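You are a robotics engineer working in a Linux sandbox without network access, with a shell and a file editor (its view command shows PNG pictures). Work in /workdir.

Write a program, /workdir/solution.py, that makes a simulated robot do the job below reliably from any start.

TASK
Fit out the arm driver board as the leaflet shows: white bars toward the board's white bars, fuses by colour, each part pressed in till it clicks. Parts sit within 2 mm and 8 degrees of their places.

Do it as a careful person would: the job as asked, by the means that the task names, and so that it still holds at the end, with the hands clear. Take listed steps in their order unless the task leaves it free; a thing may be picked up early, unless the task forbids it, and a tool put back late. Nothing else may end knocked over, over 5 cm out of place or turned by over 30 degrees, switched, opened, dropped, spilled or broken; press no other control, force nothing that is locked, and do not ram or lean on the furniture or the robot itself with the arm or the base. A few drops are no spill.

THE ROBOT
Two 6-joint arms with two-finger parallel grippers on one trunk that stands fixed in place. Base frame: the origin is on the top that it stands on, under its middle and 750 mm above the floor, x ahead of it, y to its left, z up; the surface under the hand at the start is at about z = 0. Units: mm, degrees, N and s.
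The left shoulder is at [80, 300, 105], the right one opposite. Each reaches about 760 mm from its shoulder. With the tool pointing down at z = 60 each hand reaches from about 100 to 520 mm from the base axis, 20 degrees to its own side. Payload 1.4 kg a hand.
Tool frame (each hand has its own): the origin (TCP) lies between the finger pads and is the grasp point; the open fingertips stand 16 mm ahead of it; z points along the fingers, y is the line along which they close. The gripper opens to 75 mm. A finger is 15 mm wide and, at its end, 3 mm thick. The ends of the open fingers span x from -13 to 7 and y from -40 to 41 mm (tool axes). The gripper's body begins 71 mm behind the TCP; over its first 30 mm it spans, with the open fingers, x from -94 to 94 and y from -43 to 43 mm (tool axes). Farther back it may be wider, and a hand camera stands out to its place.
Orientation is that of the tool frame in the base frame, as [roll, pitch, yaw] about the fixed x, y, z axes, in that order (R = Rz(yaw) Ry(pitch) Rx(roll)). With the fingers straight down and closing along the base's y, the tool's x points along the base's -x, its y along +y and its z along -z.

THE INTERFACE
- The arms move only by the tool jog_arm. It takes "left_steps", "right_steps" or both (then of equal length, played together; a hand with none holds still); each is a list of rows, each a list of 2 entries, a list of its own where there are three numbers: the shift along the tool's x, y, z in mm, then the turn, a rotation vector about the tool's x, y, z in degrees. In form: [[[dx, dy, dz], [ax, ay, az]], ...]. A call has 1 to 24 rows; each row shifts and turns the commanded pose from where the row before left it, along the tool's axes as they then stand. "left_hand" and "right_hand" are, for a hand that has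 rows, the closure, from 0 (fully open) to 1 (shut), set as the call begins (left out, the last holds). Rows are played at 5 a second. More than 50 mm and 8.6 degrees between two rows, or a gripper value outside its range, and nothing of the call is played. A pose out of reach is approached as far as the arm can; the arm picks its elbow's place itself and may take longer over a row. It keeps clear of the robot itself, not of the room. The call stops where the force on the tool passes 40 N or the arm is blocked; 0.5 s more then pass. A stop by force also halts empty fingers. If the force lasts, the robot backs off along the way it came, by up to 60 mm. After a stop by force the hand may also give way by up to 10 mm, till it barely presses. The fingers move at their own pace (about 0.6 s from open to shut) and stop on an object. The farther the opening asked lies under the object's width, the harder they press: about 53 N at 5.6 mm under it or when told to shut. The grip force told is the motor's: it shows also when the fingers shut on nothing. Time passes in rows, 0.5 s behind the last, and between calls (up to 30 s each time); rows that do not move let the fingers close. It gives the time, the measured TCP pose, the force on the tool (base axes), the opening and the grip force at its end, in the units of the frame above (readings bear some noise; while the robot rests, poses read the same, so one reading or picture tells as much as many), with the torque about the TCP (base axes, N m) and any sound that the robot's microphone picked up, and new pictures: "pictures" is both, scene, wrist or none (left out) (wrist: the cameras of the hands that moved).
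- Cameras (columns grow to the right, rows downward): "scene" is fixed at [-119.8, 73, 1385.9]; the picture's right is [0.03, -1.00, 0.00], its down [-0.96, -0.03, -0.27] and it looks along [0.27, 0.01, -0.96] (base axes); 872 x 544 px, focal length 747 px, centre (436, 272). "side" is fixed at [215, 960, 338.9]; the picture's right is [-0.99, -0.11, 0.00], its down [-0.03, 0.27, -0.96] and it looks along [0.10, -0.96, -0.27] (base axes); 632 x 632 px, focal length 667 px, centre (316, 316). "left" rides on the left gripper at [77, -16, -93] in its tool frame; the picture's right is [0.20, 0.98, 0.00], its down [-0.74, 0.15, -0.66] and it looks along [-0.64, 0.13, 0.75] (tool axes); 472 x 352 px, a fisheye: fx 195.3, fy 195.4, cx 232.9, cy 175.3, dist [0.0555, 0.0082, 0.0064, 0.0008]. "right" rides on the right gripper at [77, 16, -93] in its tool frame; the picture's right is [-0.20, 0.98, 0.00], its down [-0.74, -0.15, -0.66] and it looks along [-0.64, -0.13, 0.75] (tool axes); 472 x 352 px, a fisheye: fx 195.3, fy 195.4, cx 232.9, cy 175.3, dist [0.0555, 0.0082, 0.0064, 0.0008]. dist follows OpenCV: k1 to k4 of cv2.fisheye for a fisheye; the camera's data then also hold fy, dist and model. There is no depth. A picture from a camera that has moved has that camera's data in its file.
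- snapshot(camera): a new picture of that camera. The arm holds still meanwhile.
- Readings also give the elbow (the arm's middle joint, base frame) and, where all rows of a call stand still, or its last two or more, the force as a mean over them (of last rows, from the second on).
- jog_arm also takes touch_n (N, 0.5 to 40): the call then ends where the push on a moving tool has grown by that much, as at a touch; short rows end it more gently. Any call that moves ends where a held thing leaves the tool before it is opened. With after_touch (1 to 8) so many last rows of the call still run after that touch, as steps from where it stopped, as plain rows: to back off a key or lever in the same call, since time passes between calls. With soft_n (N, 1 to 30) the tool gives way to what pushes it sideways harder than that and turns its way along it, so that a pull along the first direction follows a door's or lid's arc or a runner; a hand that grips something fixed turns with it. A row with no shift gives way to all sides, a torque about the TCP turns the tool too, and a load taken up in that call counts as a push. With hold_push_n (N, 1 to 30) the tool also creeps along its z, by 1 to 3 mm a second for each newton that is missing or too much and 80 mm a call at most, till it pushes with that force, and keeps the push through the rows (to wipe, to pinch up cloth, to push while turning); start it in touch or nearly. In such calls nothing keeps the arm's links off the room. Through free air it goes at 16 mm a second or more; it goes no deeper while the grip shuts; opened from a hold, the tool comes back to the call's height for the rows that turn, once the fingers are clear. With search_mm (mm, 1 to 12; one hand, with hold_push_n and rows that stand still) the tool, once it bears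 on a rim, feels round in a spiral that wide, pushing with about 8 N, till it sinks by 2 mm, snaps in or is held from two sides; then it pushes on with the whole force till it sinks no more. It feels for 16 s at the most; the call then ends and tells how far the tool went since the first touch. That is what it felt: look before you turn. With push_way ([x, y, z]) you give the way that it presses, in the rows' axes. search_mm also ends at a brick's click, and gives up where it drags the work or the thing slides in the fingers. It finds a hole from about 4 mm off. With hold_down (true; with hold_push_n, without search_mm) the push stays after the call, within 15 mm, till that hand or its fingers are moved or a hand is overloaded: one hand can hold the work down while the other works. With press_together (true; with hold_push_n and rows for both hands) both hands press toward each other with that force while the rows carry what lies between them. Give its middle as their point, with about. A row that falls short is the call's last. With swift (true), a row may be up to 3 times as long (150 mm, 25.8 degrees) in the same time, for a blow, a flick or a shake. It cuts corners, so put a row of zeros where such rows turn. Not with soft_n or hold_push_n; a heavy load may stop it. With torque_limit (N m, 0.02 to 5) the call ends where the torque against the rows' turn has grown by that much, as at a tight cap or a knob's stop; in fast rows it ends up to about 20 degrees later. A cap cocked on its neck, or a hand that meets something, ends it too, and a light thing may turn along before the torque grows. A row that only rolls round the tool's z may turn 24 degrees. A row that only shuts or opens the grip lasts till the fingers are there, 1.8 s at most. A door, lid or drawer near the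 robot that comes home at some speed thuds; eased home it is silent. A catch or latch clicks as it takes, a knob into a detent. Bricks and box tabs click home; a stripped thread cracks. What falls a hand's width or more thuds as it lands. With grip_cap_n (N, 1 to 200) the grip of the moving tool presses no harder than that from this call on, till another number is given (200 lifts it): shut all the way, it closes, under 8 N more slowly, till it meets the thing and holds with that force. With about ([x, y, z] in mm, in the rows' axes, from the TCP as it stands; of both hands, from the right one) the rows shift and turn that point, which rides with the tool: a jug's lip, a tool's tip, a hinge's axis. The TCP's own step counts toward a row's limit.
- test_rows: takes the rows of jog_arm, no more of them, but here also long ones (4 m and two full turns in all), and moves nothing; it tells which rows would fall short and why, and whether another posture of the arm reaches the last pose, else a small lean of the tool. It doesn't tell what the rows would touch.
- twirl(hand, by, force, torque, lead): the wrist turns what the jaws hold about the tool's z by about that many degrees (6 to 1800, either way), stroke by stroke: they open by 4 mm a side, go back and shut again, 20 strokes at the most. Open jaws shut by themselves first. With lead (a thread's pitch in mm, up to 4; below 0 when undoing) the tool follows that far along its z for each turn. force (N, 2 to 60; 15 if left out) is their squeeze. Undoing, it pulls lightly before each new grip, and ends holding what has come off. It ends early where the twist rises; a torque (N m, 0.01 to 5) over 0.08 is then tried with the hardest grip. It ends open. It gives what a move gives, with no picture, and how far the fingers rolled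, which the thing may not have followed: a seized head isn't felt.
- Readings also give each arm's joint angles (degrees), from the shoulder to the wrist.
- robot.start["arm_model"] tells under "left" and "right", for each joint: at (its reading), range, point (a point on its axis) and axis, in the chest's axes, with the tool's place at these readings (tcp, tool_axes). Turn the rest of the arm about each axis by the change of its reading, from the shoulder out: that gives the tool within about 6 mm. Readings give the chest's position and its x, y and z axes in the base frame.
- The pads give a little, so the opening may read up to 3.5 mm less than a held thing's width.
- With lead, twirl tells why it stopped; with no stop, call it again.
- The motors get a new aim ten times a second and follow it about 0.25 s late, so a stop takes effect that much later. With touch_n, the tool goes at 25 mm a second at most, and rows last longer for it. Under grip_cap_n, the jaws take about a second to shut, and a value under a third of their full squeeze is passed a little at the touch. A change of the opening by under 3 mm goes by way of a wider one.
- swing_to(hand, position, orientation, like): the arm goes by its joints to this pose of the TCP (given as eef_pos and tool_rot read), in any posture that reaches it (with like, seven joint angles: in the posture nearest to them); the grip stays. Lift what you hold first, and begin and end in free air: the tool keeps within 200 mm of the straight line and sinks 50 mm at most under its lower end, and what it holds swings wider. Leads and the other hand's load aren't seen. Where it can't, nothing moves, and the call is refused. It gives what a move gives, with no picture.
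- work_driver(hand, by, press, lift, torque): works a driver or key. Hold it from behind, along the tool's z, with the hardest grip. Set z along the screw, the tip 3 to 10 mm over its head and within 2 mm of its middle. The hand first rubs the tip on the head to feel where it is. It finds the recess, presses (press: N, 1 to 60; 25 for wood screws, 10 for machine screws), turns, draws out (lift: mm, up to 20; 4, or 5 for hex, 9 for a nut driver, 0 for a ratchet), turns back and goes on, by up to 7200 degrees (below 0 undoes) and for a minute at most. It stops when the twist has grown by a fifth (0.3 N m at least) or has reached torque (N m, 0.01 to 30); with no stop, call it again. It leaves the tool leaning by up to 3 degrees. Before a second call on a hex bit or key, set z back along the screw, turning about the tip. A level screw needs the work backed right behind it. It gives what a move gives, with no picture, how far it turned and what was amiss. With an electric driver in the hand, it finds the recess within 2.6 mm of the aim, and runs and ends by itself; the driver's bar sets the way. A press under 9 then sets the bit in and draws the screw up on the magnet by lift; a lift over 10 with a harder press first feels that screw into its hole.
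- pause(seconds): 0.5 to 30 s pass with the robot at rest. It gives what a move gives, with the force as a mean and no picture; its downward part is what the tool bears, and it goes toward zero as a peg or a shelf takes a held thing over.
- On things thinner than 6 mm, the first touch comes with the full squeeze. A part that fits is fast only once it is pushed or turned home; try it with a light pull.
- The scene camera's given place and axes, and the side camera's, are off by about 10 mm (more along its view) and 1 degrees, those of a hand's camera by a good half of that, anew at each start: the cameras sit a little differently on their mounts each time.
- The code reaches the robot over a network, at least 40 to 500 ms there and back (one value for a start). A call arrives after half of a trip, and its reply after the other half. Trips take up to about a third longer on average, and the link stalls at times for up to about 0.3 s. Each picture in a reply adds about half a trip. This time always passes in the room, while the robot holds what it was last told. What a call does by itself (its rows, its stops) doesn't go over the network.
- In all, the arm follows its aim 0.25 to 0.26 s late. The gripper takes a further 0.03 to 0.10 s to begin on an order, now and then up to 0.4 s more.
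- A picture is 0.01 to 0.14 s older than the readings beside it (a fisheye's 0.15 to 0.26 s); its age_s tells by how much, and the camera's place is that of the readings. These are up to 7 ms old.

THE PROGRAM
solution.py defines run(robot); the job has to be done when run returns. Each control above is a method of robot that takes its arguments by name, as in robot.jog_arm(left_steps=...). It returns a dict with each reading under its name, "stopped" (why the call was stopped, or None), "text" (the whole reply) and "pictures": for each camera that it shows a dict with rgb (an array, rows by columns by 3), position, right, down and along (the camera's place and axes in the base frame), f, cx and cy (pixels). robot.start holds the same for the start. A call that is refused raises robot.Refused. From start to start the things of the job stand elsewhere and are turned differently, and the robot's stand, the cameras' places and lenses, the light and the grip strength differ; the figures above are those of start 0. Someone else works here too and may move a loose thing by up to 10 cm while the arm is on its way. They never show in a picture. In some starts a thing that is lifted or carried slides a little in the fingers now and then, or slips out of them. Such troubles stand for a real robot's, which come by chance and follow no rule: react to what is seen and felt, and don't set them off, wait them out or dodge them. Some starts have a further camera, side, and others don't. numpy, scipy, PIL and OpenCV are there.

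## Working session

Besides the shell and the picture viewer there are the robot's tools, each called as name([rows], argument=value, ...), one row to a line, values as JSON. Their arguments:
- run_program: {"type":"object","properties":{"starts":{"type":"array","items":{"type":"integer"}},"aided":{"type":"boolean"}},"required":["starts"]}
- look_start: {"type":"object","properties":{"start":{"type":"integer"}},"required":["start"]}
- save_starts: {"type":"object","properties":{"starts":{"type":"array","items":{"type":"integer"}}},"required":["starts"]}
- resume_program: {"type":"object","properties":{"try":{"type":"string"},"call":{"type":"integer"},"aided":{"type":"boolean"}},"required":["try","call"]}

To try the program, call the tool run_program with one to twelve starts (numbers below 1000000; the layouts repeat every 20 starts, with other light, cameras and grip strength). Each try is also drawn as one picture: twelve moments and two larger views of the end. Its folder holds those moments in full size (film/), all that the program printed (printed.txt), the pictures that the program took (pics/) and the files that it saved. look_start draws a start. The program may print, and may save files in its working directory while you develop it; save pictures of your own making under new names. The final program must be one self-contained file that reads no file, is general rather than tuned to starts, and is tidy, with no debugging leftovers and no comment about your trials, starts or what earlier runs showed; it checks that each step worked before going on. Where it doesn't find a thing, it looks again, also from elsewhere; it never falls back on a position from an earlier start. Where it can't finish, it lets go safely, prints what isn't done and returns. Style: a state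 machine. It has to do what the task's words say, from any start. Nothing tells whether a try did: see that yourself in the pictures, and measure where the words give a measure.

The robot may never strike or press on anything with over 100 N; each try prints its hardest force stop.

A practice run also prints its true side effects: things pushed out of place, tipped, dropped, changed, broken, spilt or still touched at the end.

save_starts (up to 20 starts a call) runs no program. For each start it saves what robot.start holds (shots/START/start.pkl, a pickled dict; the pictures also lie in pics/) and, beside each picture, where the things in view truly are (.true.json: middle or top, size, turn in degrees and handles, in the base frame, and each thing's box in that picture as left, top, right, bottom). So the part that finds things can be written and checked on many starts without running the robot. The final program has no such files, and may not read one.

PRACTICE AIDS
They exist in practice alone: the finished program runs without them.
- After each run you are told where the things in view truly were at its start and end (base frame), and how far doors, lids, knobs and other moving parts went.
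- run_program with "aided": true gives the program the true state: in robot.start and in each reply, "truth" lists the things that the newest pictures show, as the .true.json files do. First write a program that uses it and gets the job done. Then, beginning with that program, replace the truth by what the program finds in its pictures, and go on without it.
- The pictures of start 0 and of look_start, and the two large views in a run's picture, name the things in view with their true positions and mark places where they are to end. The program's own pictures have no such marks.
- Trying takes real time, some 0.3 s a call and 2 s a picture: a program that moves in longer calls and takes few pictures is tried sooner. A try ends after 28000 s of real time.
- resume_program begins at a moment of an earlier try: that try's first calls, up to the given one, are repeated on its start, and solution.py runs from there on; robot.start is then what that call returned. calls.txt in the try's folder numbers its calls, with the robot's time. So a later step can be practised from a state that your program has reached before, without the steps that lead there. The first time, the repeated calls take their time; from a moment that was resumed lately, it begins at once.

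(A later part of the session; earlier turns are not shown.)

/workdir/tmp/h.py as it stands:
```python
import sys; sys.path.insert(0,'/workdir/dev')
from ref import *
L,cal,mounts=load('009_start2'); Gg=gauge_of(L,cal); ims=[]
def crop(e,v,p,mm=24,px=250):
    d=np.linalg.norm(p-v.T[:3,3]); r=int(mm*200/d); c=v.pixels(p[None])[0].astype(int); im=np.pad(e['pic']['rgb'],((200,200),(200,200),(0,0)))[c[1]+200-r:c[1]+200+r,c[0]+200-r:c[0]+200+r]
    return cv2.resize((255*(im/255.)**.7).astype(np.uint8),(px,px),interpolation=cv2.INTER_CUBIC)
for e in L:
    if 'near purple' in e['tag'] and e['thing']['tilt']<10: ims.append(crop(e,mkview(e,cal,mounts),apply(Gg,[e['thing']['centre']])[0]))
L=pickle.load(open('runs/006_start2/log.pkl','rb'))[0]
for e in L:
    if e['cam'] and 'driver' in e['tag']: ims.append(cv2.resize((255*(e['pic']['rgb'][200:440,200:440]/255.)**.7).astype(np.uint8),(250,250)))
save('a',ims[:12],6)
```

View /workdir/tmp/s.png

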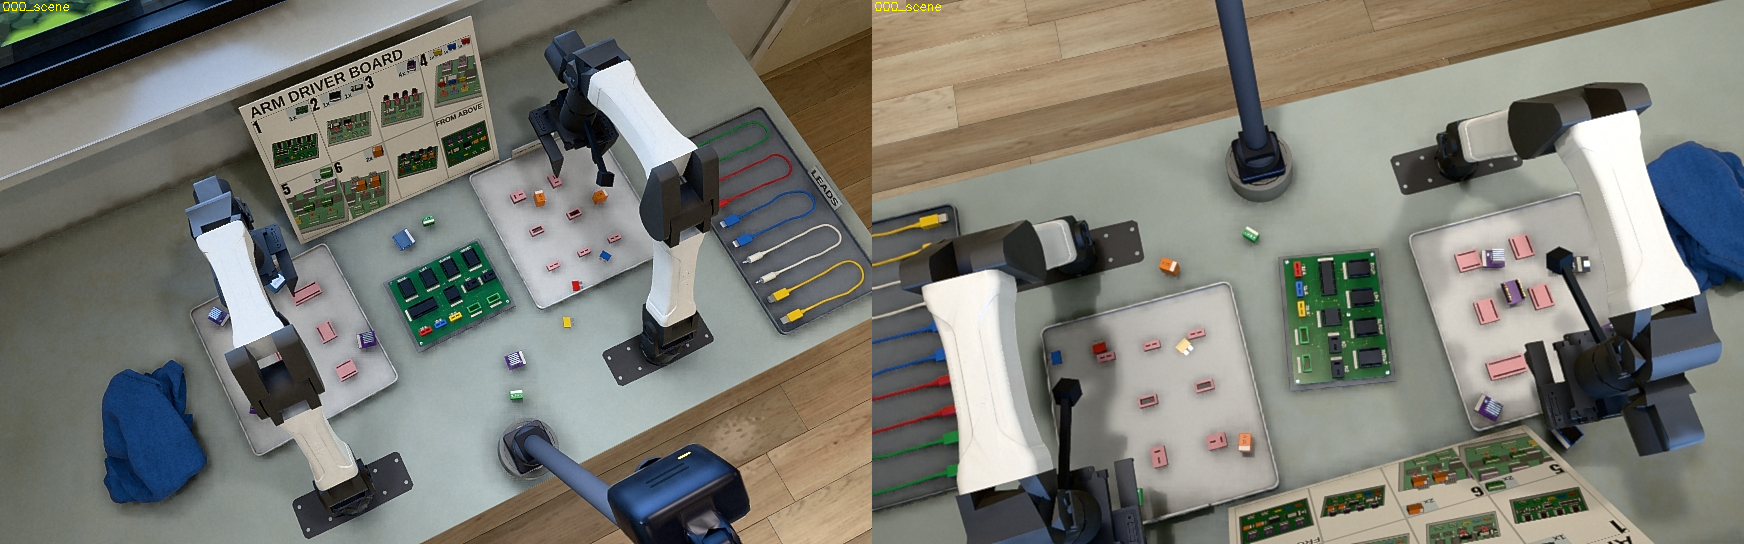

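```bash
cd /workdir && wc -l src/*.py dev/h.py && cat src/a_geometry.py src/b_vision.py
```

```text
   151 src/a_geometry.py
   325 src/b_vision.py
   166 src/c_models.py
   340 src/d_arm.py
   196 src/e_room.py
   221 src/f_find.py
    96 src/g_parts.py
   184 src/h_world.py
   190 src/i_plan.py
   198 src/j_job.py
    60 dev/h.py
  2127 total
"""Fits out the arm driver board with its thirteen parts, in the leaflet's order.

Everything is seen with the hand cameras, by matching rendered models to the
pictures.  Units are mm and radians; poses are 4 x 4 matrices.
"""
import copy
import itertools
from dataclasses import dataclass, field

import cv2
import numpy as np
from scipy.spatial import ConvexHull
from scipy.spatial.transform import Rotation

DEG = np.pi / 180
SIDES = ("left", "right")


# ------------------------------------------------------------------ geometry

def rot(axis, angle):
    """Rotation matrices about a coordinate axis."""
    angle = np.asarray(angle, float)
    i, j = (axis + 1) % 3, (axis + 2) % 3
    R = np.zeros(angle.shape + (3, 3))
    R[..., axis, axis] = 1
    R[..., i, i] = R[..., j, j] = np.cos(angle)
    R[..., j, i] = np.sin(angle)
    R[..., i, j] = -R[..., j, i]
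    return R


def pose(R=np.eye(3), p=(0, 0, 0)):
    R, p = np.asarray(R, float), np.asarray(p, float)
    T = np.zeros(np.broadcast_shapes(R.shape[:-2], p.shape[:-1]) + (4, 4))
    T[..., :3, :3], T[..., :3, 3], T[..., 3, 3] = R, p, 1
    return T


def shift(x=0.0, y=0.0, z=0.0):
    return pose(p=(x, y, z))


def flat_pose(x, y, yaw, z=0.0):
    return pose(rot(2, yaw), np.stack(np.broadcast_arrays(x, y, z), -1))


def yaw_of(T):
    return np.arctan2(T[..., 1, 0], T[..., 0, 0])


def inv(T):
    R = np.swapaxes(T[..., :3, :3], -1, -2)
    return pose(R, -(R @ T[..., :3, 3:])[..., 0])


def apply(T, points):
    """Points (n x 3) carried by one pose or by each of many."""
    return np.asarray(points, float) @ np.swapaxes(T[..., :3, :3], -1, -2) + T[..., None, :3, 3]


def exp6(v):
    """Pose from a shift and a rotation vector."""
    v = np.asarray(v, float)
    R = Rotation.from_rotvec(v[..., 3:].reshape(-1, 3)).as_matrix()
    return pose(R.reshape(v.shape[:-1] + (3, 3)), v[..., :3])


def log6(T):
    turn = Rotation.from_matrix(T[..., :3, :3].reshape(-1, 3, 3)).as_rotvec()
    return np.concatenate([T[..., :3, 3], turn.reshape(T.shape[:-2] + (3,))], -1)


def gap_between(A, B):
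    """Distance and angle between two poses."""
    v = log6(inv(A) @ B)
    return np.linalg.norm(v[..., :3], axis=-1), np.linalg.norm(v[..., 3:], axis=-1)


def blend(A, B, shares):
    """Poses on the straight way from A to B."""
    return A @ exp6(np.multiply.outer(shares, log6(inv(A) @ B)))


def spread(mm, degrees):
    """Standard deviations of a pose."""
    return np.r_[np.broadcast_to(mm, 3), np.broadcast_to(degrees, 3) * DEG]


# ---------------------------------------------------------------- kinematics

ARM_FOOT = {"left": (60, 300, 0), "right": (60, -300, 0)}
JOINT_AXES = (2, 1, 1, 1, 0, 2)
JOINT_STEPS = ((0, 0, 105), (20, 0, 0), (0, 0, 264), (245, 0, 60), (0, 0, -74), (0, 0, 0))
JOINT_RANGE = DEG * np.array([(-148, 148), (-88, 118), (-88, 85), (-178, -2), (-88, 88), (-118, 118)])
LINK_MASSES = ((1, 1.2, (0, 0, 132)), (2, 1.0, (120, 0, 55)), (3, 0.46, (50, 0, -55)),
               (4, 0.35, (0, 0, -5)), (5, 0.65, (-5, 0, -85)))
DOWN = np.diag([-1.0, 1.0, -1.0])
SHOULDER = np.eye(6)[1]
WRIST_IN_TOOL = np.array([-44, 0, -166.3])


def links(side, q):
    """Nominal frames of the six joints and of the tool."""
    q = np.asarray(q, float)
    frames = [pose(p=ARM_FOOT[side])]
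    for j in range(6):
        frames.append(frames[-1] @ pose(rot(JOINT_AXES[j], q[..., j]), JOINT_STEPS[j]))
    return frames[1:] + [frames[-1] @ pose(DOWN, WRIST_IN_TOOL)]


def forward(side, q):
    return links(side, q)[-1]


def inverse(side, T):
    """Joint angles for nominal tool poses, and the margin to the end of their range."""
    R = T[..., :3, :3]
    wrist = T[..., :3, 3] + R @ WRIST_IN_TOOL - ARM_FOOT[side]
    q1 = np.arctan2(wrist[..., 1], wrist[..., 0])
    M = rot(2, -q1) @ R @ DOWN
    pitch = np.arctan2(M[..., 0, 2], M[..., 2, 2])
    q5 = -np.arcsin(np.clip(M[..., 1, 2], -1, 1))
    q6 = np.arctan2(M[..., 1, 0], M[..., 1, 1])
    out = np.hypot(wrist[..., 0], wrist[..., 1]) - 20 + 74 * np.sin(pitch)
    up = wrist[..., 2] - 105 + 74 * np.cos(pitch)
    span, upper, fore = np.hypot(out, up), 264, np.hypot(245, 60)
    bend = np.arccos(np.clip((span ** 2 + upper ** 2 - fore ** 2) / (2 * span * upper), -1, 1))
    q2 = np.arctan2(out, up) - bend
    q23 = np.arctan2(60, 245) - np.arctan2(up - upper * np.cos(q2), out - upper * np.sin(q2))
    q = np.stack([q1, q2, q23 - q2, pitch - q23, q5, q6], -1)
    margin = np.minimum(q - JOINT_RANGE[:, 0], JOINT_RANGE[:, 1] - q).min(-1)
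    return q, np.minimum(margin, (upper + fore - span) / 200)


def gravity_load(q):
    """Rough torque of the arm's own weight on each joint, in N m."""
    frames = links("left", q)
    load = np.zeros(np.shape(q))
    for link, mass, centre in LINK_MASSES:
        point = apply(frames[link], [centre])[..., 0, :]
        for j in range(link + 1):
            lever, axis = point - frames[j][..., :3, 3], frames[j][..., :3, JOINT_AXES[j]]
            load[..., j] += mass * 0.00981 * (lever[..., 0] * axis[..., 1] - lever[..., 1] * axis[..., 0])
    return load


def tool_pose(p, yaw=0.0, pitch=0.0, roll=0.0):
    """Tool at p; with all angles at zero it points down, the camera toward the robot."""
    return pose(rot(2, yaw) @ rot(1, pitch) @ rot(0, roll) @ DOWN, p)


# ----------------------------------------------------------- render and match

def box(material, x, y, z):
    return material, np.array(list(itertools.product(x, y, z)), float)


def block(material, x, y, length, width, z0, z1):
    return box(material, (x - length / 2, x + length / 2), (y - width / 2, y + width / 2), (z0, z1))


def disc(material, x, y, radius, z0, z1):
    angles = (np.arange(8) + 0.5) * np.pi / 4
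    return material, np.array([(x + radius * np.cos(a), y + radius * np.sin(a), z) for a in angles for z in (z0, z1)])


def hull_planes(corners):
    planes = ConvexHull(corners).equations
    return planes[np.unique(planes.round(4) + 0.0, axis=0, return_index=True)[1]]


class Model:
    """Convex solids.  Faces of one material that look the same way form a region of one colour."""

    def __init__(self, solids):
        self.regions, self.spans, self.starts = [], [], []
        planes, ids, points = [], [], []
        for material, corners in solids:
            faces, size = hull_planes(corners), np.ptp(corners, axis=0)
            self.spans.append((len(planes), len(planes) + len(faces)))
            for face in faces:
                axis = int(np.abs(face[:3]).argmax())
                region = (material, axis, 1 if face[axis] > 0 else -1)
                if size.min() < 0.35:
                    region = (material, int(size.argmin()), 1)
                if region not in self.regions:
                    self.regions.append(region)
                planes.append(face)
                ids.append(self.regions.index(region))
            if size.max() > 45:  # long edges bend in a fisheye picture
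                i, j = np.triu_indices(len(corners), 1)
                corners = np.vstack([corners] + [corners[i] * t + corners[j] * (1 - t) for t in (0.2, 0.4, 0.6, 0.8)])
            self.starts.append(sum(map(len, points)))
            points.append(corners)
        self.planes, self.ids, self.points = np.array(planes), np.array(ids), np.vstack(points)
        self.solids = [corners for _, corners in solids]
        self.paint = np.array([PAINT[name.split(":")[0]] for name, _, _ in self.regions]) / 255
        self.rough = np.array([name.endswith(":rough") for name, _, _ in self.regions], np.float32)
        self.facing = np.array([sign * np.eye(3)[axis] for _, axis, sign in self.regions])

    def colours(self, T):
        """The colour to expect of each region under light from above."""
        return self.paint * (0.72 + 0.28 * self.facing @ T[2, :3])[:, None]


class View:
    """A fisheye picture and the pose of its camera."""

    BLUR = 0.85

    def __init__(self, picture, T):
        self.image, self.T, self.scenery = picture["rgb"].astype(np.float32) / 255, T, []
        self.focal = np.array([picture["f"], picture["fy"]])
        self.centre = np.array([picture["cx"], picture["cy"]])
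        self.angles = np.linspace(0, 2.2, 600)
        self.radii = self.angles * np.polyval(list(picture["dist"][::-1]) + [1], self.angles ** 2)
        height, width = self.image.shape[:2]
        self.size = np.array([width, height])
        u, v = np.meshgrid(np.arange(width), np.arange(height))
        self.valid = (np.hypot(u - width / 2, v - height / 2) < width / 2 - 8).astype(np.float32)
        pixels = self.image[::4, ::4]
        bare = (np.ptp(pixels, axis=-1) < 0.16 * pixels.max(-1)) & (pixels.min(-1) > 0.2)
        bare &= np.tensordot(T[2, :3], self.rays(u[::4, ::4], v[::4, ::4]), 1) < -0.3
        if bare.sum() > 300:
            self.image *= 0.65 / np.median(pixels[bare])

    def project(self, points):
        """Pixels of points given in the camera's frame."""
        r = np.hypot(points[..., 0], points[..., 1]) + 1e-9
        radius = np.interp(np.arctan2(r, points[..., 2]), self.angles, self.radii)
        return points[..., :2] * (radius / r)[..., None] * self.focal + self.centre

    def pixels(self, points):
        """Pixels of points given in the world."""
        return self.project((points - self.T[:3, 3]) @ self.T[:3, :3])

    def rays(self, u, v):
        x, y = (u - self.centre[0]) / self.focal[0], (v - self.centre[1]) / self.focal[1]
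        r = np.hypot(x, y) + 1e-9
        angle = np.interp(r, self.radii, self.angles)
        return np.stack([x * np.sin(angle) / r, y * np.sin(angle) / r, np.cos(angle)])

    def sample(self, points, image=None):
        """Colours at a grid of world points, and where they are valid."""
        at = self.pixels(points).astype(np.float32)
        source = self.image if image is None else image
        return cv2.remap(source, at, None, cv2.INTER_LINEAR), cv2.remap(self.valid, at, None, cv2.INTER_LINEAR) > 0.99

    def hide(self, model, T, margin):
        """A copy of the view in which a model, grown by some pixels, is masked out."""
        mask = np.zeros(self.valid.shape, np.uint8)
        for corners in np.split(self.pixels(apply(T, model.points)), model.starts[1:]):
            cv2.fillConvexPoly(mask, cv2.convexHull(corners.round().astype(np.int32)), 1)
        view = copy.copy(self)
        view.valid = self.valid * (1 - cv2.dilate(mask, np.ones((2 * margin + 1,) * 2, np.uint8)))
        return view

    def share_seen(self, points):
        return self.sample(points[None])[1].mean()


def smooth(image, sigma):
    size = 2 * int(2.6 * sigma + 0.5) + 1
    return cv2.GaussianBlur(image, (size, size), sigma, borderType=cv2.BORDER_REPLICATE).reshape(image.shape)


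def fill(image, known):
    """Spreads the known pixels into the rest."""
    weight = known.astype(np.float32)[..., None] + 1e-9
    both = np.concatenate([image * weight, weight], -1)
    total = both + both.mean((0, 1)) * 1e-5
    for k, sigma in enumerate((1.2, 3, 8)):
        total += smooth(both, sigma) * 0.03 ** (k + 1)
    return total[..., :3] / total[..., 3:]


class Patch:
    """The part of a view around some world points, in cells of `step` pixels with 2 x 2 rays each."""

    FINE = 2

    def __init__(self, view, points, margin, step=1):
        at = view.pixels(points)
        low = np.clip(at.min(0) - margin, 0, view.size - 4 * step).astype(int)
        high = np.clip(at.max(0) + margin, low + 4 * step, view.size).astype(int)
        self.view, self.step, self.low = view, step, low
        self.width, self.height = width, height = (high - low) // step
        cut = np.s_[low[1]:low[1] + height * step, low[0]:low[0] + width * step]
        self.image = cv2.resize(view.image[cut], (width, height), interpolation=cv2.INTER_AREA)
        self.valid = cv2.resize(view.valid[cut], (width, height), interpolation=cv2.INTER_AREA)
        self.blur = view.BLUR / step
        if step > 1:
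            self.image, self.blur = smooth(self.image, 0.7), np.hypot(self.blur, 0.7)
        j, i = np.meshgrid(np.arange(width * self.FINE), np.arange(height * self.FINE))
        self.cell = i // self.FINE * width + j // self.FINE
        u = low[0] - 0.5 + (j + (i * 0.382 + 0.2) % 1) * step / self.FINE
        v = low[1] - 0.5 + (i + (j * 0.382 + 0.7) % 1) * step / self.FINE
        self.rays = view.rays(u, v).astype(np.float32)
        self.set_scenery(())

    def set_scenery(self, scenery):
        """Renders the (model, pose) pairs that stay put while another model is matched."""
        self.near, self.label = np.zeros(self.cell.shape, np.float32), np.zeros(self.cell.shape, np.int32)
        self.colours = np.zeros((1, 3))
        for model, T in scenery:
            self.cast(model, T, self.near, self.label, len(self.colours))
            self.colours = np.vstack([self.colours, model.colours(T)])

    def backdrops(self, scenery):
        """The scenery in its paint, several times and a little shifted; white where there is none."""
        self.set_scenery(scenery)
        self.colours[0] = 1
        image = self.colours.astype(np.float32)[self.label[::self.FINE, ::self.FINE]]
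        return [np.roll(image, way, (0, 1)) for way in ((0, 0), (-2, -1), (1, -2), (2, 1), (-1, 2))]

    def cast(self, model, T, near, label, first):
        """Draws region numbers from `first` on into label, and inverse distances into near."""
        T = inv(self.view.T) @ T
        normals = model.planes[:, :3] @ T[:3, :3].T
        offsets = normals @ T[:3, 3] - model.planes[:, 3]
        scaled = (normals / np.where(abs(offsets) < 1e-6, 1e-6, offsets)[:, None]).astype(np.float32)
        at = (self.view.project(apply(T, model.points)) - self.low + 0.5) * self.FINE / self.step
        lows = np.clip(np.minimum.reduceat(at, model.starts) - 2, 0, near.shape[::-1]).astype(int).tolist()
        highs = np.clip(np.maximum.reduceat(at, model.starts) + 3, 0, near.shape[::-1]).astype(int).tolist()
        for (a, b), (x0, y0), (x1, y1) in zip(model.spans, lows, highs):
            if x1 <= x0 or y1 <= y0:
                continue
            front = offsets[a:b] < 0
            if not front.any():
                continue
            rays = self.rays[:, y0:y1, x0:x1].reshape(3, -1)
            entries = scaled[a:b][front] @ rays
            entry = entries.min(0)
            hit = np.flatnonzero((entry > near[y0:y1, x0:x1].ravel()) & (entry > (scaled[a:b][~front] @ rays).max(0)))
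            y, x = np.divmod(hit, x1 - x0)
            near[y + y0, x + x0] = entry[hit]
            label[y + y0, x + x0] = first + model.ids[a:b][front][entries[:, hit].argmin(0)]


class Match:
    """How well a model at pose T explains a patch, with the colours of its regions left free."""

    def __init__(self, patch, model, T, stiffness=1.0):
        self.patch, self.model, self.T = patch, model, T
        self.noise, self.band = (0.06, 3) if patch.step == 1 else (0.1, 5)
        self.near, label = patch.near.copy(), patch.label.copy()
        patch.cast(model, T, self.near, label, len(patch.colours))
        expected = np.vstack([patch.colours, model.colours(T)])
        present = np.bincount(label.ravel(), minlength=len(expected)) > 0
        present[0] = True
        self.used = np.flatnonzero(present)
        self.label = (np.cumsum(present) - 1)[label]
        self.own = self.used >= len(patch.colours)
        count = len(self.used)
        shares = np.bincount((patch.cell * count + self.label).ravel(), minlength=patch.valid.size * count)
        shares = smooth(shares.astype(np.float32).reshape(patch.height, patch.width, -1) / patch.FINE ** 2, patch.blur)
        self.cover = shares[..., self.own].sum(-1)
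        self.area = (self.cover * patch.valid).sum()
        bare = (shares[..., 0] > 0.97) & (patch.valid > 0.9)
        if patch.step == 1 or not bare.any():
            self.ground = fill(patch.image, bare)
        else:
            self.ground = np.broadcast_to(np.median(patch.image[bare], 0), patch.image.shape)
        self.shares, seen = shares, (patch.image - shares[..., :1] * self.ground).reshape(-1, 3)
        self.valid = patch.valid * (1 - 0.9 * shares[..., self.own] @ model.rough[self.used[self.own] - len(patch.colours)])
        shares, valid = shares[..., 1:].reshape(len(seen), -1), self.valid.ravel()
        self.expected, weight = expected[self.used[1:]], valid
        for _ in range(2):
            weighted = shares * weight[:, None]
            self.colours = np.linalg.solve(weighted.T @ shares + stiffness * np.eye(count - 1),
                                           weighted.T @ seen + stiffness * self.expected).astype(np.float32)
            rest = seen - shares @ self.colours
            weight = valid / (1 + (rest ** 2).sum(1) / (3 * self.noise) ** 2)
        self.areas, self.rest = valid @ shares, rest.reshape(patch.image.shape)
        self.trust = weight.reshape(patch.height, patch.width, 1)
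        self.detail = self.high_pass(self.rest)
        error = (self.detail ** 2).sum(-1).ravel() / self.noise ** 2
        self.weight, self.cost = valid / (1 + error), valid @ np.log1p(error)

    def high_pass(self, image):
        """Takes out slow changes of light, such as shadows and sheen."""
        return image - smooth(image * self.trust, self.band) / (smooth(self.trust, self.band) + 1e-4)

    def edges(self, *images):
        """A weight that is high along the model's edges, and the fine detail of the images."""
        valid = self.patch.valid[..., None]
        lines = smooth(np.abs(np.gradient(self.shares[..., self.own], axis=(0, 1))).sum((0, 3)), 1)
        details = [(image - smooth(image * valid, 2) / (smooth(valid, 2) + 1e-4)) * valid for image in images]
        return np.minimum(lines / 0.3, 1) * self.valid ** 2, *details

    def agreement(self):
        """How well the picture's edges correlate with those of the model in its paint."""
        painted = self.shares[..., 1:] @ self.expected.astype(np.float32) + self.shares[..., :1] * self.ground
        weight, drawn, seen = self.edges(painted, self.patch.image)
        both, first, second = ((weight * (a * b).sum(-1)).sum() for a, b in ((drawn, seen), (drawn, drawn), (seen, seen)))
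        return both / np.sqrt(first * second + 1e-9)

    def explained(self):
        """How much of the picture's edges the model accounts for, by their length and contrast."""
        weight, seen, rest = self.edges(self.patch.image, self.rest.astype(np.float32))
        before, after = (np.log1p((detail ** 2).sum(-1) / 0.04 ** 2) for detail in (seen, rest))
        view = self.patch.view
        return (weight * (before - after)).sum() * np.linalg.norm(view.T[:3, 3] - self.T[:3, 3]) / view.focal[0]

    def slopes(self):
        """Change of the picture with a step of the pose in the model's own frame."""
        patch = self.patch
        T = inv(patch.view.T) @ self.T
        label, near, cell, width = self.label.ravel(), self.near.ravel(), patch.cell.ravel(), self.label.shape[1]
        table, ground = np.vstack([(0, 0, 0), self.colours]).astype(np.float32), self.ground.reshape(-1, 3)
        slopes = np.zeros(patch.valid.size * 18)
        for axis, stride in enumerate((1, width)):
            a = np.flatnonzero(label[:-stride] != label[stride:])
            a = a[a % width < width - 1]
            front = np.where(near[a] > near[a + stride], a, a + stride)
            a, front = a[self.own[label[front]]], front[self.own[label[front]]]
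            b = a + stride
            points = (patch.rays.reshape(3, -1)[:, front] / near[front]).T.astype(float)
            at = patch.view.project(points + 0.01 * np.vstack([(0, 0, 0), T[:3, :3].T])[:, None])[..., axis]
            flow = (at[1:] - at[0]).T * 100 / (patch.step * patch.FINE)
            flow = np.hstack([flow, np.cross(apply(inv(T), points), flow)])
            before, after = (np.where(label[i, None] == 0, ground[cell[i]], table[label[i]]) for i in (a, b))
            change = ((before - after)[:, :, None] * flow[:, None, :]).ravel() / 2
            for i in (a, b):
                slopes += np.bincount((cell[i][:, None] * 18 + np.arange(18)).ravel(), change, slopes.size)
        slopes = slopes.astype(np.float32).reshape(patch.height, patch.width, 18)
        return self.high_pass(smooth(slopes, patch.blur)).reshape(-1, 6)

    def normal_equations(self):
        slopes = self.slopes()
        weighted = slopes * np.repeat(self.weight, 3)[:, None] / self.noise ** 2
        return (weighted.T @ slopes).astype(float), (weighted.T @ self.detail.ravel()).astype(float)


@dataclass
class Fit:
    T: np.ndarray
    information: np.ndarray
    matches: list

    @property
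    def agreement(self):
        return np.average([match.agreement() for match in self.matches],
                          weights=[np.sqrt(match.area) + 1e-6 for match in self.matches])

    @property
    def explained(self):
        return np.mean([match.explained() for match in self.matches])


def fit(views, model, T, sigma, levels=((2, 5), (1, 5)), scenery=(), stiffness=1.0, wobble=0.0):
    """Moves a model from T until it matches the views, coarse to fine.

    Sigma tells how far it may be from T, in its own axes; each camera may be off by about `wobble`.
    """
    start, prior = T, np.diag(1 / sigma ** 2) if sigma.ndim == 1 else np.linalg.inv(sigma)
    play, offsets = np.diag(spread(wobble, 0.3 * wobble) ** 2), np.zeros((len(views), 6))
    for step, rounds in levels:
        patches = [Patch(view, apply(T, model.points), 7 * step, step) for view in views]
        for patch in patches:
            patch.set_scenery([*scenery, *patch.view.scenery])
        for _ in range(rounds):
            matches = [Match(patch, model, T @ exp6(offset), stiffness) for patch, offset in zip(patches, offsets)]
            normals, pulls = map(np.array, zip(*(match.normal_equations() for match in matches)))
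            yields = np.linalg.inv(np.eye(6) + normals @ play)
            pulls = 1.3 * pulls + np.einsum("nij,nj->ni", normals, offsets)
            information = (yields @ normals).sum(0)
            move = np.linalg.solve(information + prior,
                                   np.einsum("nij,nj->i", yields, pulls) + prior @ log6(inv(T) @ start))
            T, before = T @ exp6(move), offsets
            offsets = np.einsum("nij,nj->ni", play @ yields, pulls - normals @ move)
            change = move + offsets - before
            if np.einsum("ni,nij,nj", change, normals, change) < 0.5 * len(views):
                break
    return Fit(T, information, matches)
```

```bash
cd /workdir && cat src/c_models.py
```

```text
# -------------------------------------------------------------------- models

PAINT = dict(plate=(130, 130, 140), pcb=(15, 100, 60), white=(220, 210, 200), socket=(35, 42, 62), slot=(8, 10, 14),
             red=(175, 28, 28), blue=(30, 90, 175), yellow=(205, 170, 25), green=(48, 142, 62), shade=(50, 55, 45),
             text=(120, 160, 140), steel=(175, 180, 195), brass=(90, 70, 32), purple=(78, 33, 112),
             alu=(130, 128, 148), black=(20, 18, 24), orange=(220, 122, 35), glass=(12, 14, 20), navy=(31, 68, 130),
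             finger=(25, 24, 24), pink=(210, 140, 150), tray=(200, 195, 200), slate=(30, 40, 59),
             paper=(190, 170, 145), table=(160, 162, 155), shadow=(100, 100, 100))
PCB_TOP, TRAY_FLOOR = 14.6, 4.0
DRIVER_X, RELAY_X, FUSE_X, PLUG_X = (-66, -22, 22, 66), (43, 78), (-72, -42, -12), (26.1, 66.1)


def board_solids():
    """The bare board: x along its long side, y toward the row of drivers."""
    solids = [block("plate", 0, 0, 200, 150, 1.6, 7.1), block("pcb", 0, 0, 186, 136.4, PCB_TOP - 1.6, PCB_TOP)]

    def stand(material, x, y, length, width, top):
        solids.append(block(material, x, y, length, width, PCB_TOP, top))

    def paint(material, x, y, length, width, z=PCB_TOP):
        solids.append(block(material, x, y, length, width, z, z + 0.1))

    for x, lettering in zip(DRIVER_X, (18, 14, 23, 21)):
        stand("socket:driver", x, 41.24, 26.7, 32, 23.0)
        paint("white", x, 20.8, 25.3, 3.5)
        paint("text", x, 61.9, lettering, 4.5)
        for side in (-1, 1):
            paint("slot", x + side * 10.55, 41.24, 2.9, 28.7, 23.0)
    stand("socket", -56, -5.6, 51.7, 23.7, 23.0)
    paint("white", -86.3, -5.6, 3.5, 22.5)
    stand("socket", 3, -5.6, 24.6, 27.8, 23.0)
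    paint("white", 3, -24.2, 23.4, 3.5)
    for side in (-1, 1):
        paint("slot", -56, -5.6 + side * 9.05, 48.2, 2.9, 23.0)
        paint("slot", 3, -5.6 + side * 11.1, 21.1, 2.9, 23.0)
    for x in RELAY_X:
        stand("socket", x, -5.6, 23.6, 16.8, 25.4)
        paint("white", x - 16.1, -5.6, 3.5, 14.7)
        paint("text", x, 7.3, 9, 4.5)
        paint("slot", x - 6.7, -5.6, 3.1, 8, 25.4)
        paint("slot", x + 5.4, -5.6, 8.9, 3.1, 25.4)
    for x in PLUG_X:
        paint("white", x, -58.2, 22.3, 3.5)
        paint("shade", x, -47.6, 20, 8.5)
        for side in (-1, 1):
            stand("green", x + side * 11, -47.6, 1.9, 11.8, 24.9)
            stand("green", x, -47.6 + side * 5.08, 20, 1.63, 24.9)
    for x, colour in zip(FUSE_X, ("red", "blue", "yellow")):
        stand(colour, x, -47.6, 22.1, 9.1, 24.9)
        paint("text", x, -38.8, 14, 4.5)
        for side in (-1, 1):
            paint("shade:" + colour, x + side * 4.6, -47.6, 7.2, 2.7, 24.9)
    for x, y in [*itertools.product((-88, 88), (-62.9, 62.9)), (0, 18.3)]:
        solids.append(disc("steel", x, y, 1.9, PCB_TOP, 16.3))
    return solids


def moved(T, solids):
    return [(material, apply(T, corners)) for material, corners in solids]


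def mark(material, x, y, z):
    return box(material, x, y, (z, z + 0.1))


def pin_rows(apart, length, turned=False):
    """A module's two headers.  As in all parts, z = 0 is at the tips of the pins."""
    solids = [block(material, 0, side * apart / 2, *size) for side in (-1, 1)
              for material, size in (("black", (length, 3.6, 7, 11.9)), ("brass:rough", (length - 2.9, 1.2, 0, 7)))]
    return moved(flat_pose(0, 0, turned * np.pi / 2), solids)


def driver_solids():
    return pin_rows(21.2, 29, True) + [
        block("purple", 0, 0, 25.9, 33, 11.9, 13.5), block("alu:rough", 0, 3.8, 16.8, 16, 13.5, 28),
        mark("white", (-12.3, 12.3), (-16.2, -10.8), 13.5), disc("steel", -5.9, -7.7, 1.9, 13.5, 15)]


def processor_solids():
    return pin_rows(18.2, 49.5) + [
        block("slate", 0, 0, 55, 23.5, 11.9, 13.5), block("steel", 8.1, 0, 23.7, 15.9, 13.5, 16.2),
        block("steel:plug", -23, 0, 8.4, 8.4, 13.5, 16.1), mark("white", (-15.7, -10.3), (-11.15, 11.15), 13.5)]


def display_solids():
    return pin_rows(22.4, 21.2) + [
        block("navy", 0, 0, 33.8, 32.8, 11.9, 13.5), block("glass", 0, 3.3, 32, 22.1, 13.5, 15.5),
        mark("white", (-15.3, 15.3), (-15.8, -10.3), 13.5)]


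def relay_solids():
    return [block("orange", 0, 0, 22.5, 15.5, 9, 33.6), mark("white", (-10.9, -5.5), (-7.3, 7.3), 33.6),
            block("brass", -6.7, 0, 1.2, 6.3, 0, 9), block("brass", 5.4, 0, 7, 1.2, 0, 9)]


def plug_solids():
    solids = [block("green", 0, 0, 21.5, 13.5, 8.4, 23), block("green:tongue", 0, 0, 17.6, 6.9, 0, 8.4),
              mark("white", (-10.2, 10.2), (-6.4, -2), 23)]
    for x in (-7.5, -2.5, 2.5, 7.5):
        solids += [disc("steel", x, 2.8, 1.8, 23, 23.2), block("black", x, -6.75, 3.2, 0.2, 11, 15.6)]
    return solids


def fuse_solids(colour):
    return [block(colour, 0, 0, 18.4, 4, 6.6, 16.8), block(colour + ":cap", 0, 0, 19.2, 5.1, 16.8, 18.8),
            *(block("steel", x, 0, 5.6, 0.9, 0, 6.6) for x in (-4.6, 4.6))]


def holder(x, y, length, width, top, slots, turned=False):
    """A block in a tray; slots are (x, y, length, width)."""
    solids = [block("pink", 0, 0, length, width, TRAY_FLOOR, top)] + [block("shade", *s, top, top + 0.1) for s in slots]
    return moved(flat_pose(x, y, turned * np.pi / 2), solids)


def modules_tray_solids():
    solids = holder(-26.03, 75.36, 27, 29.9, 11.9, [(0, y, 21.1, 2.3) for y in (-11.1, 11.1)])
    solids += holder(65.8, 74.47, 53.9, 26.1, 11.9, [(0, y, 48.2, 2.3) for y in (-9.05, 9.05)])
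    for x, y in itertools.product((-17.98, 66.29), (-89.32, -9.39)):
        solids += holder(x, y, 29.2, 33.8, 11.9, [(x, 0, 2.3, 28.7) for x in (-10.55, 10.55)], x > 0 and y < -50)
    return solids


def fuse_tray_solids():
    solids = []
    for x in (-71.8, 8):
        solids += holder(x, 71.86, 25.4, 19, 14.5, [(-6.7, 0, 2.6, 7.5), (5.4, 0, 8.4, 2.6)], x > 0)
        solids.append(block("shade:well", x, -5.85, 19.6, 8.2, TRAY_FLOOR, TRAY_FLOOR + 0.1))
        for side in (-1, 1):
            solids += holder(x + side * 11.4, -5.85, 3.2, 13.6, 13.6, []) + holder(x, side * 5.45 - 5.85, 19.6, 2.7, 13.6, [])
    for x in (-76.7, -12.28, 52.14):
        solids += holder(x, -82.16, 23.7, 11, 13.6, [(x, 0, 6.8, 2.2) for x in (-4.6, 4.6)])
    return solids


TRAY_BOTTOM = block("tray", 0, 0, 274.7, 291.7, 0, TRAY_FLOOR)
TRAY_RIM = [block("tray:rim", side * x, side * y, length, width, 0, 9.5) for side in (-1, 1)
            for x, y, length, width in ((138.67, 0, 2.7, 285), (0, 147.2, 268, 2.7))]
TRAY_CARD = block("paper", 0, 147.7, 91.6, 2, TRAY_FLOOR, 40.5)


# The leaflet's green pictures, x along its lower edge and y up its slope, and the slices that cover its stand.
LEAFLET_PICTURES = ((-152, 196, 80, 45), (-52, 196, 80, 45), (48, 193, 80, 48), (157, 200, 84, 76),
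                    (-155, 65, 94, 85), (-58, 55, 90, 80), (49, 74, 80, 46), (150, 69, 90, 67))
LEAFLET_SLOPE = pose(rot(0, 60 * DEG))
LEAFLET_SLICES = [box("paper", (-218, 218), (y - 8, 200), (0, min(1.73 * y + 14, 270)))[1] for y in range(0, 156, 6)]

# Sections of a finger: z, the two ends in x, the inner face, the outer face at the low and at the high x.
TIP = 15.0
FINGER = ((13.8, -6.0, 5.85, 0, 2, 2.75), (-7.2, -24.4, 5.4, 0.3, 5, 6.5), (-24, -40.5, 5.9, 1.8, 8, 11.7),
          (-39, -57.8, 5.6, 2.5, 13, 18.6), (-55, -88, 7.7, 2.7, 17, 22.1))


def finger_solids(gap):
    return [(f"finger:{side}{k}",
             np.array([(x, side * (gap / 2 + y), z) for z, low, high, inner, thin, thick in FINGER[k:k + 2]
                       for x, y in ((low, inner), (high, inner), (high, thick), (low, thin))]))
            for side in (-1, 1) for k in range(len(FINGER) - 1)]


def palm_model(gap):
    """What else of the gripper shows in its own camera."""
    roots = [box("finger", (-88, 9), (side * gap / 2, side * (gap / 2 + 23)), (-72, -54)) for side in (-1, 1)]
    return Model(roots + [box("finger", (-94, 13), (y, y + 31), (-85, -67)) for y in (-62, -31, 0, 31)])
```

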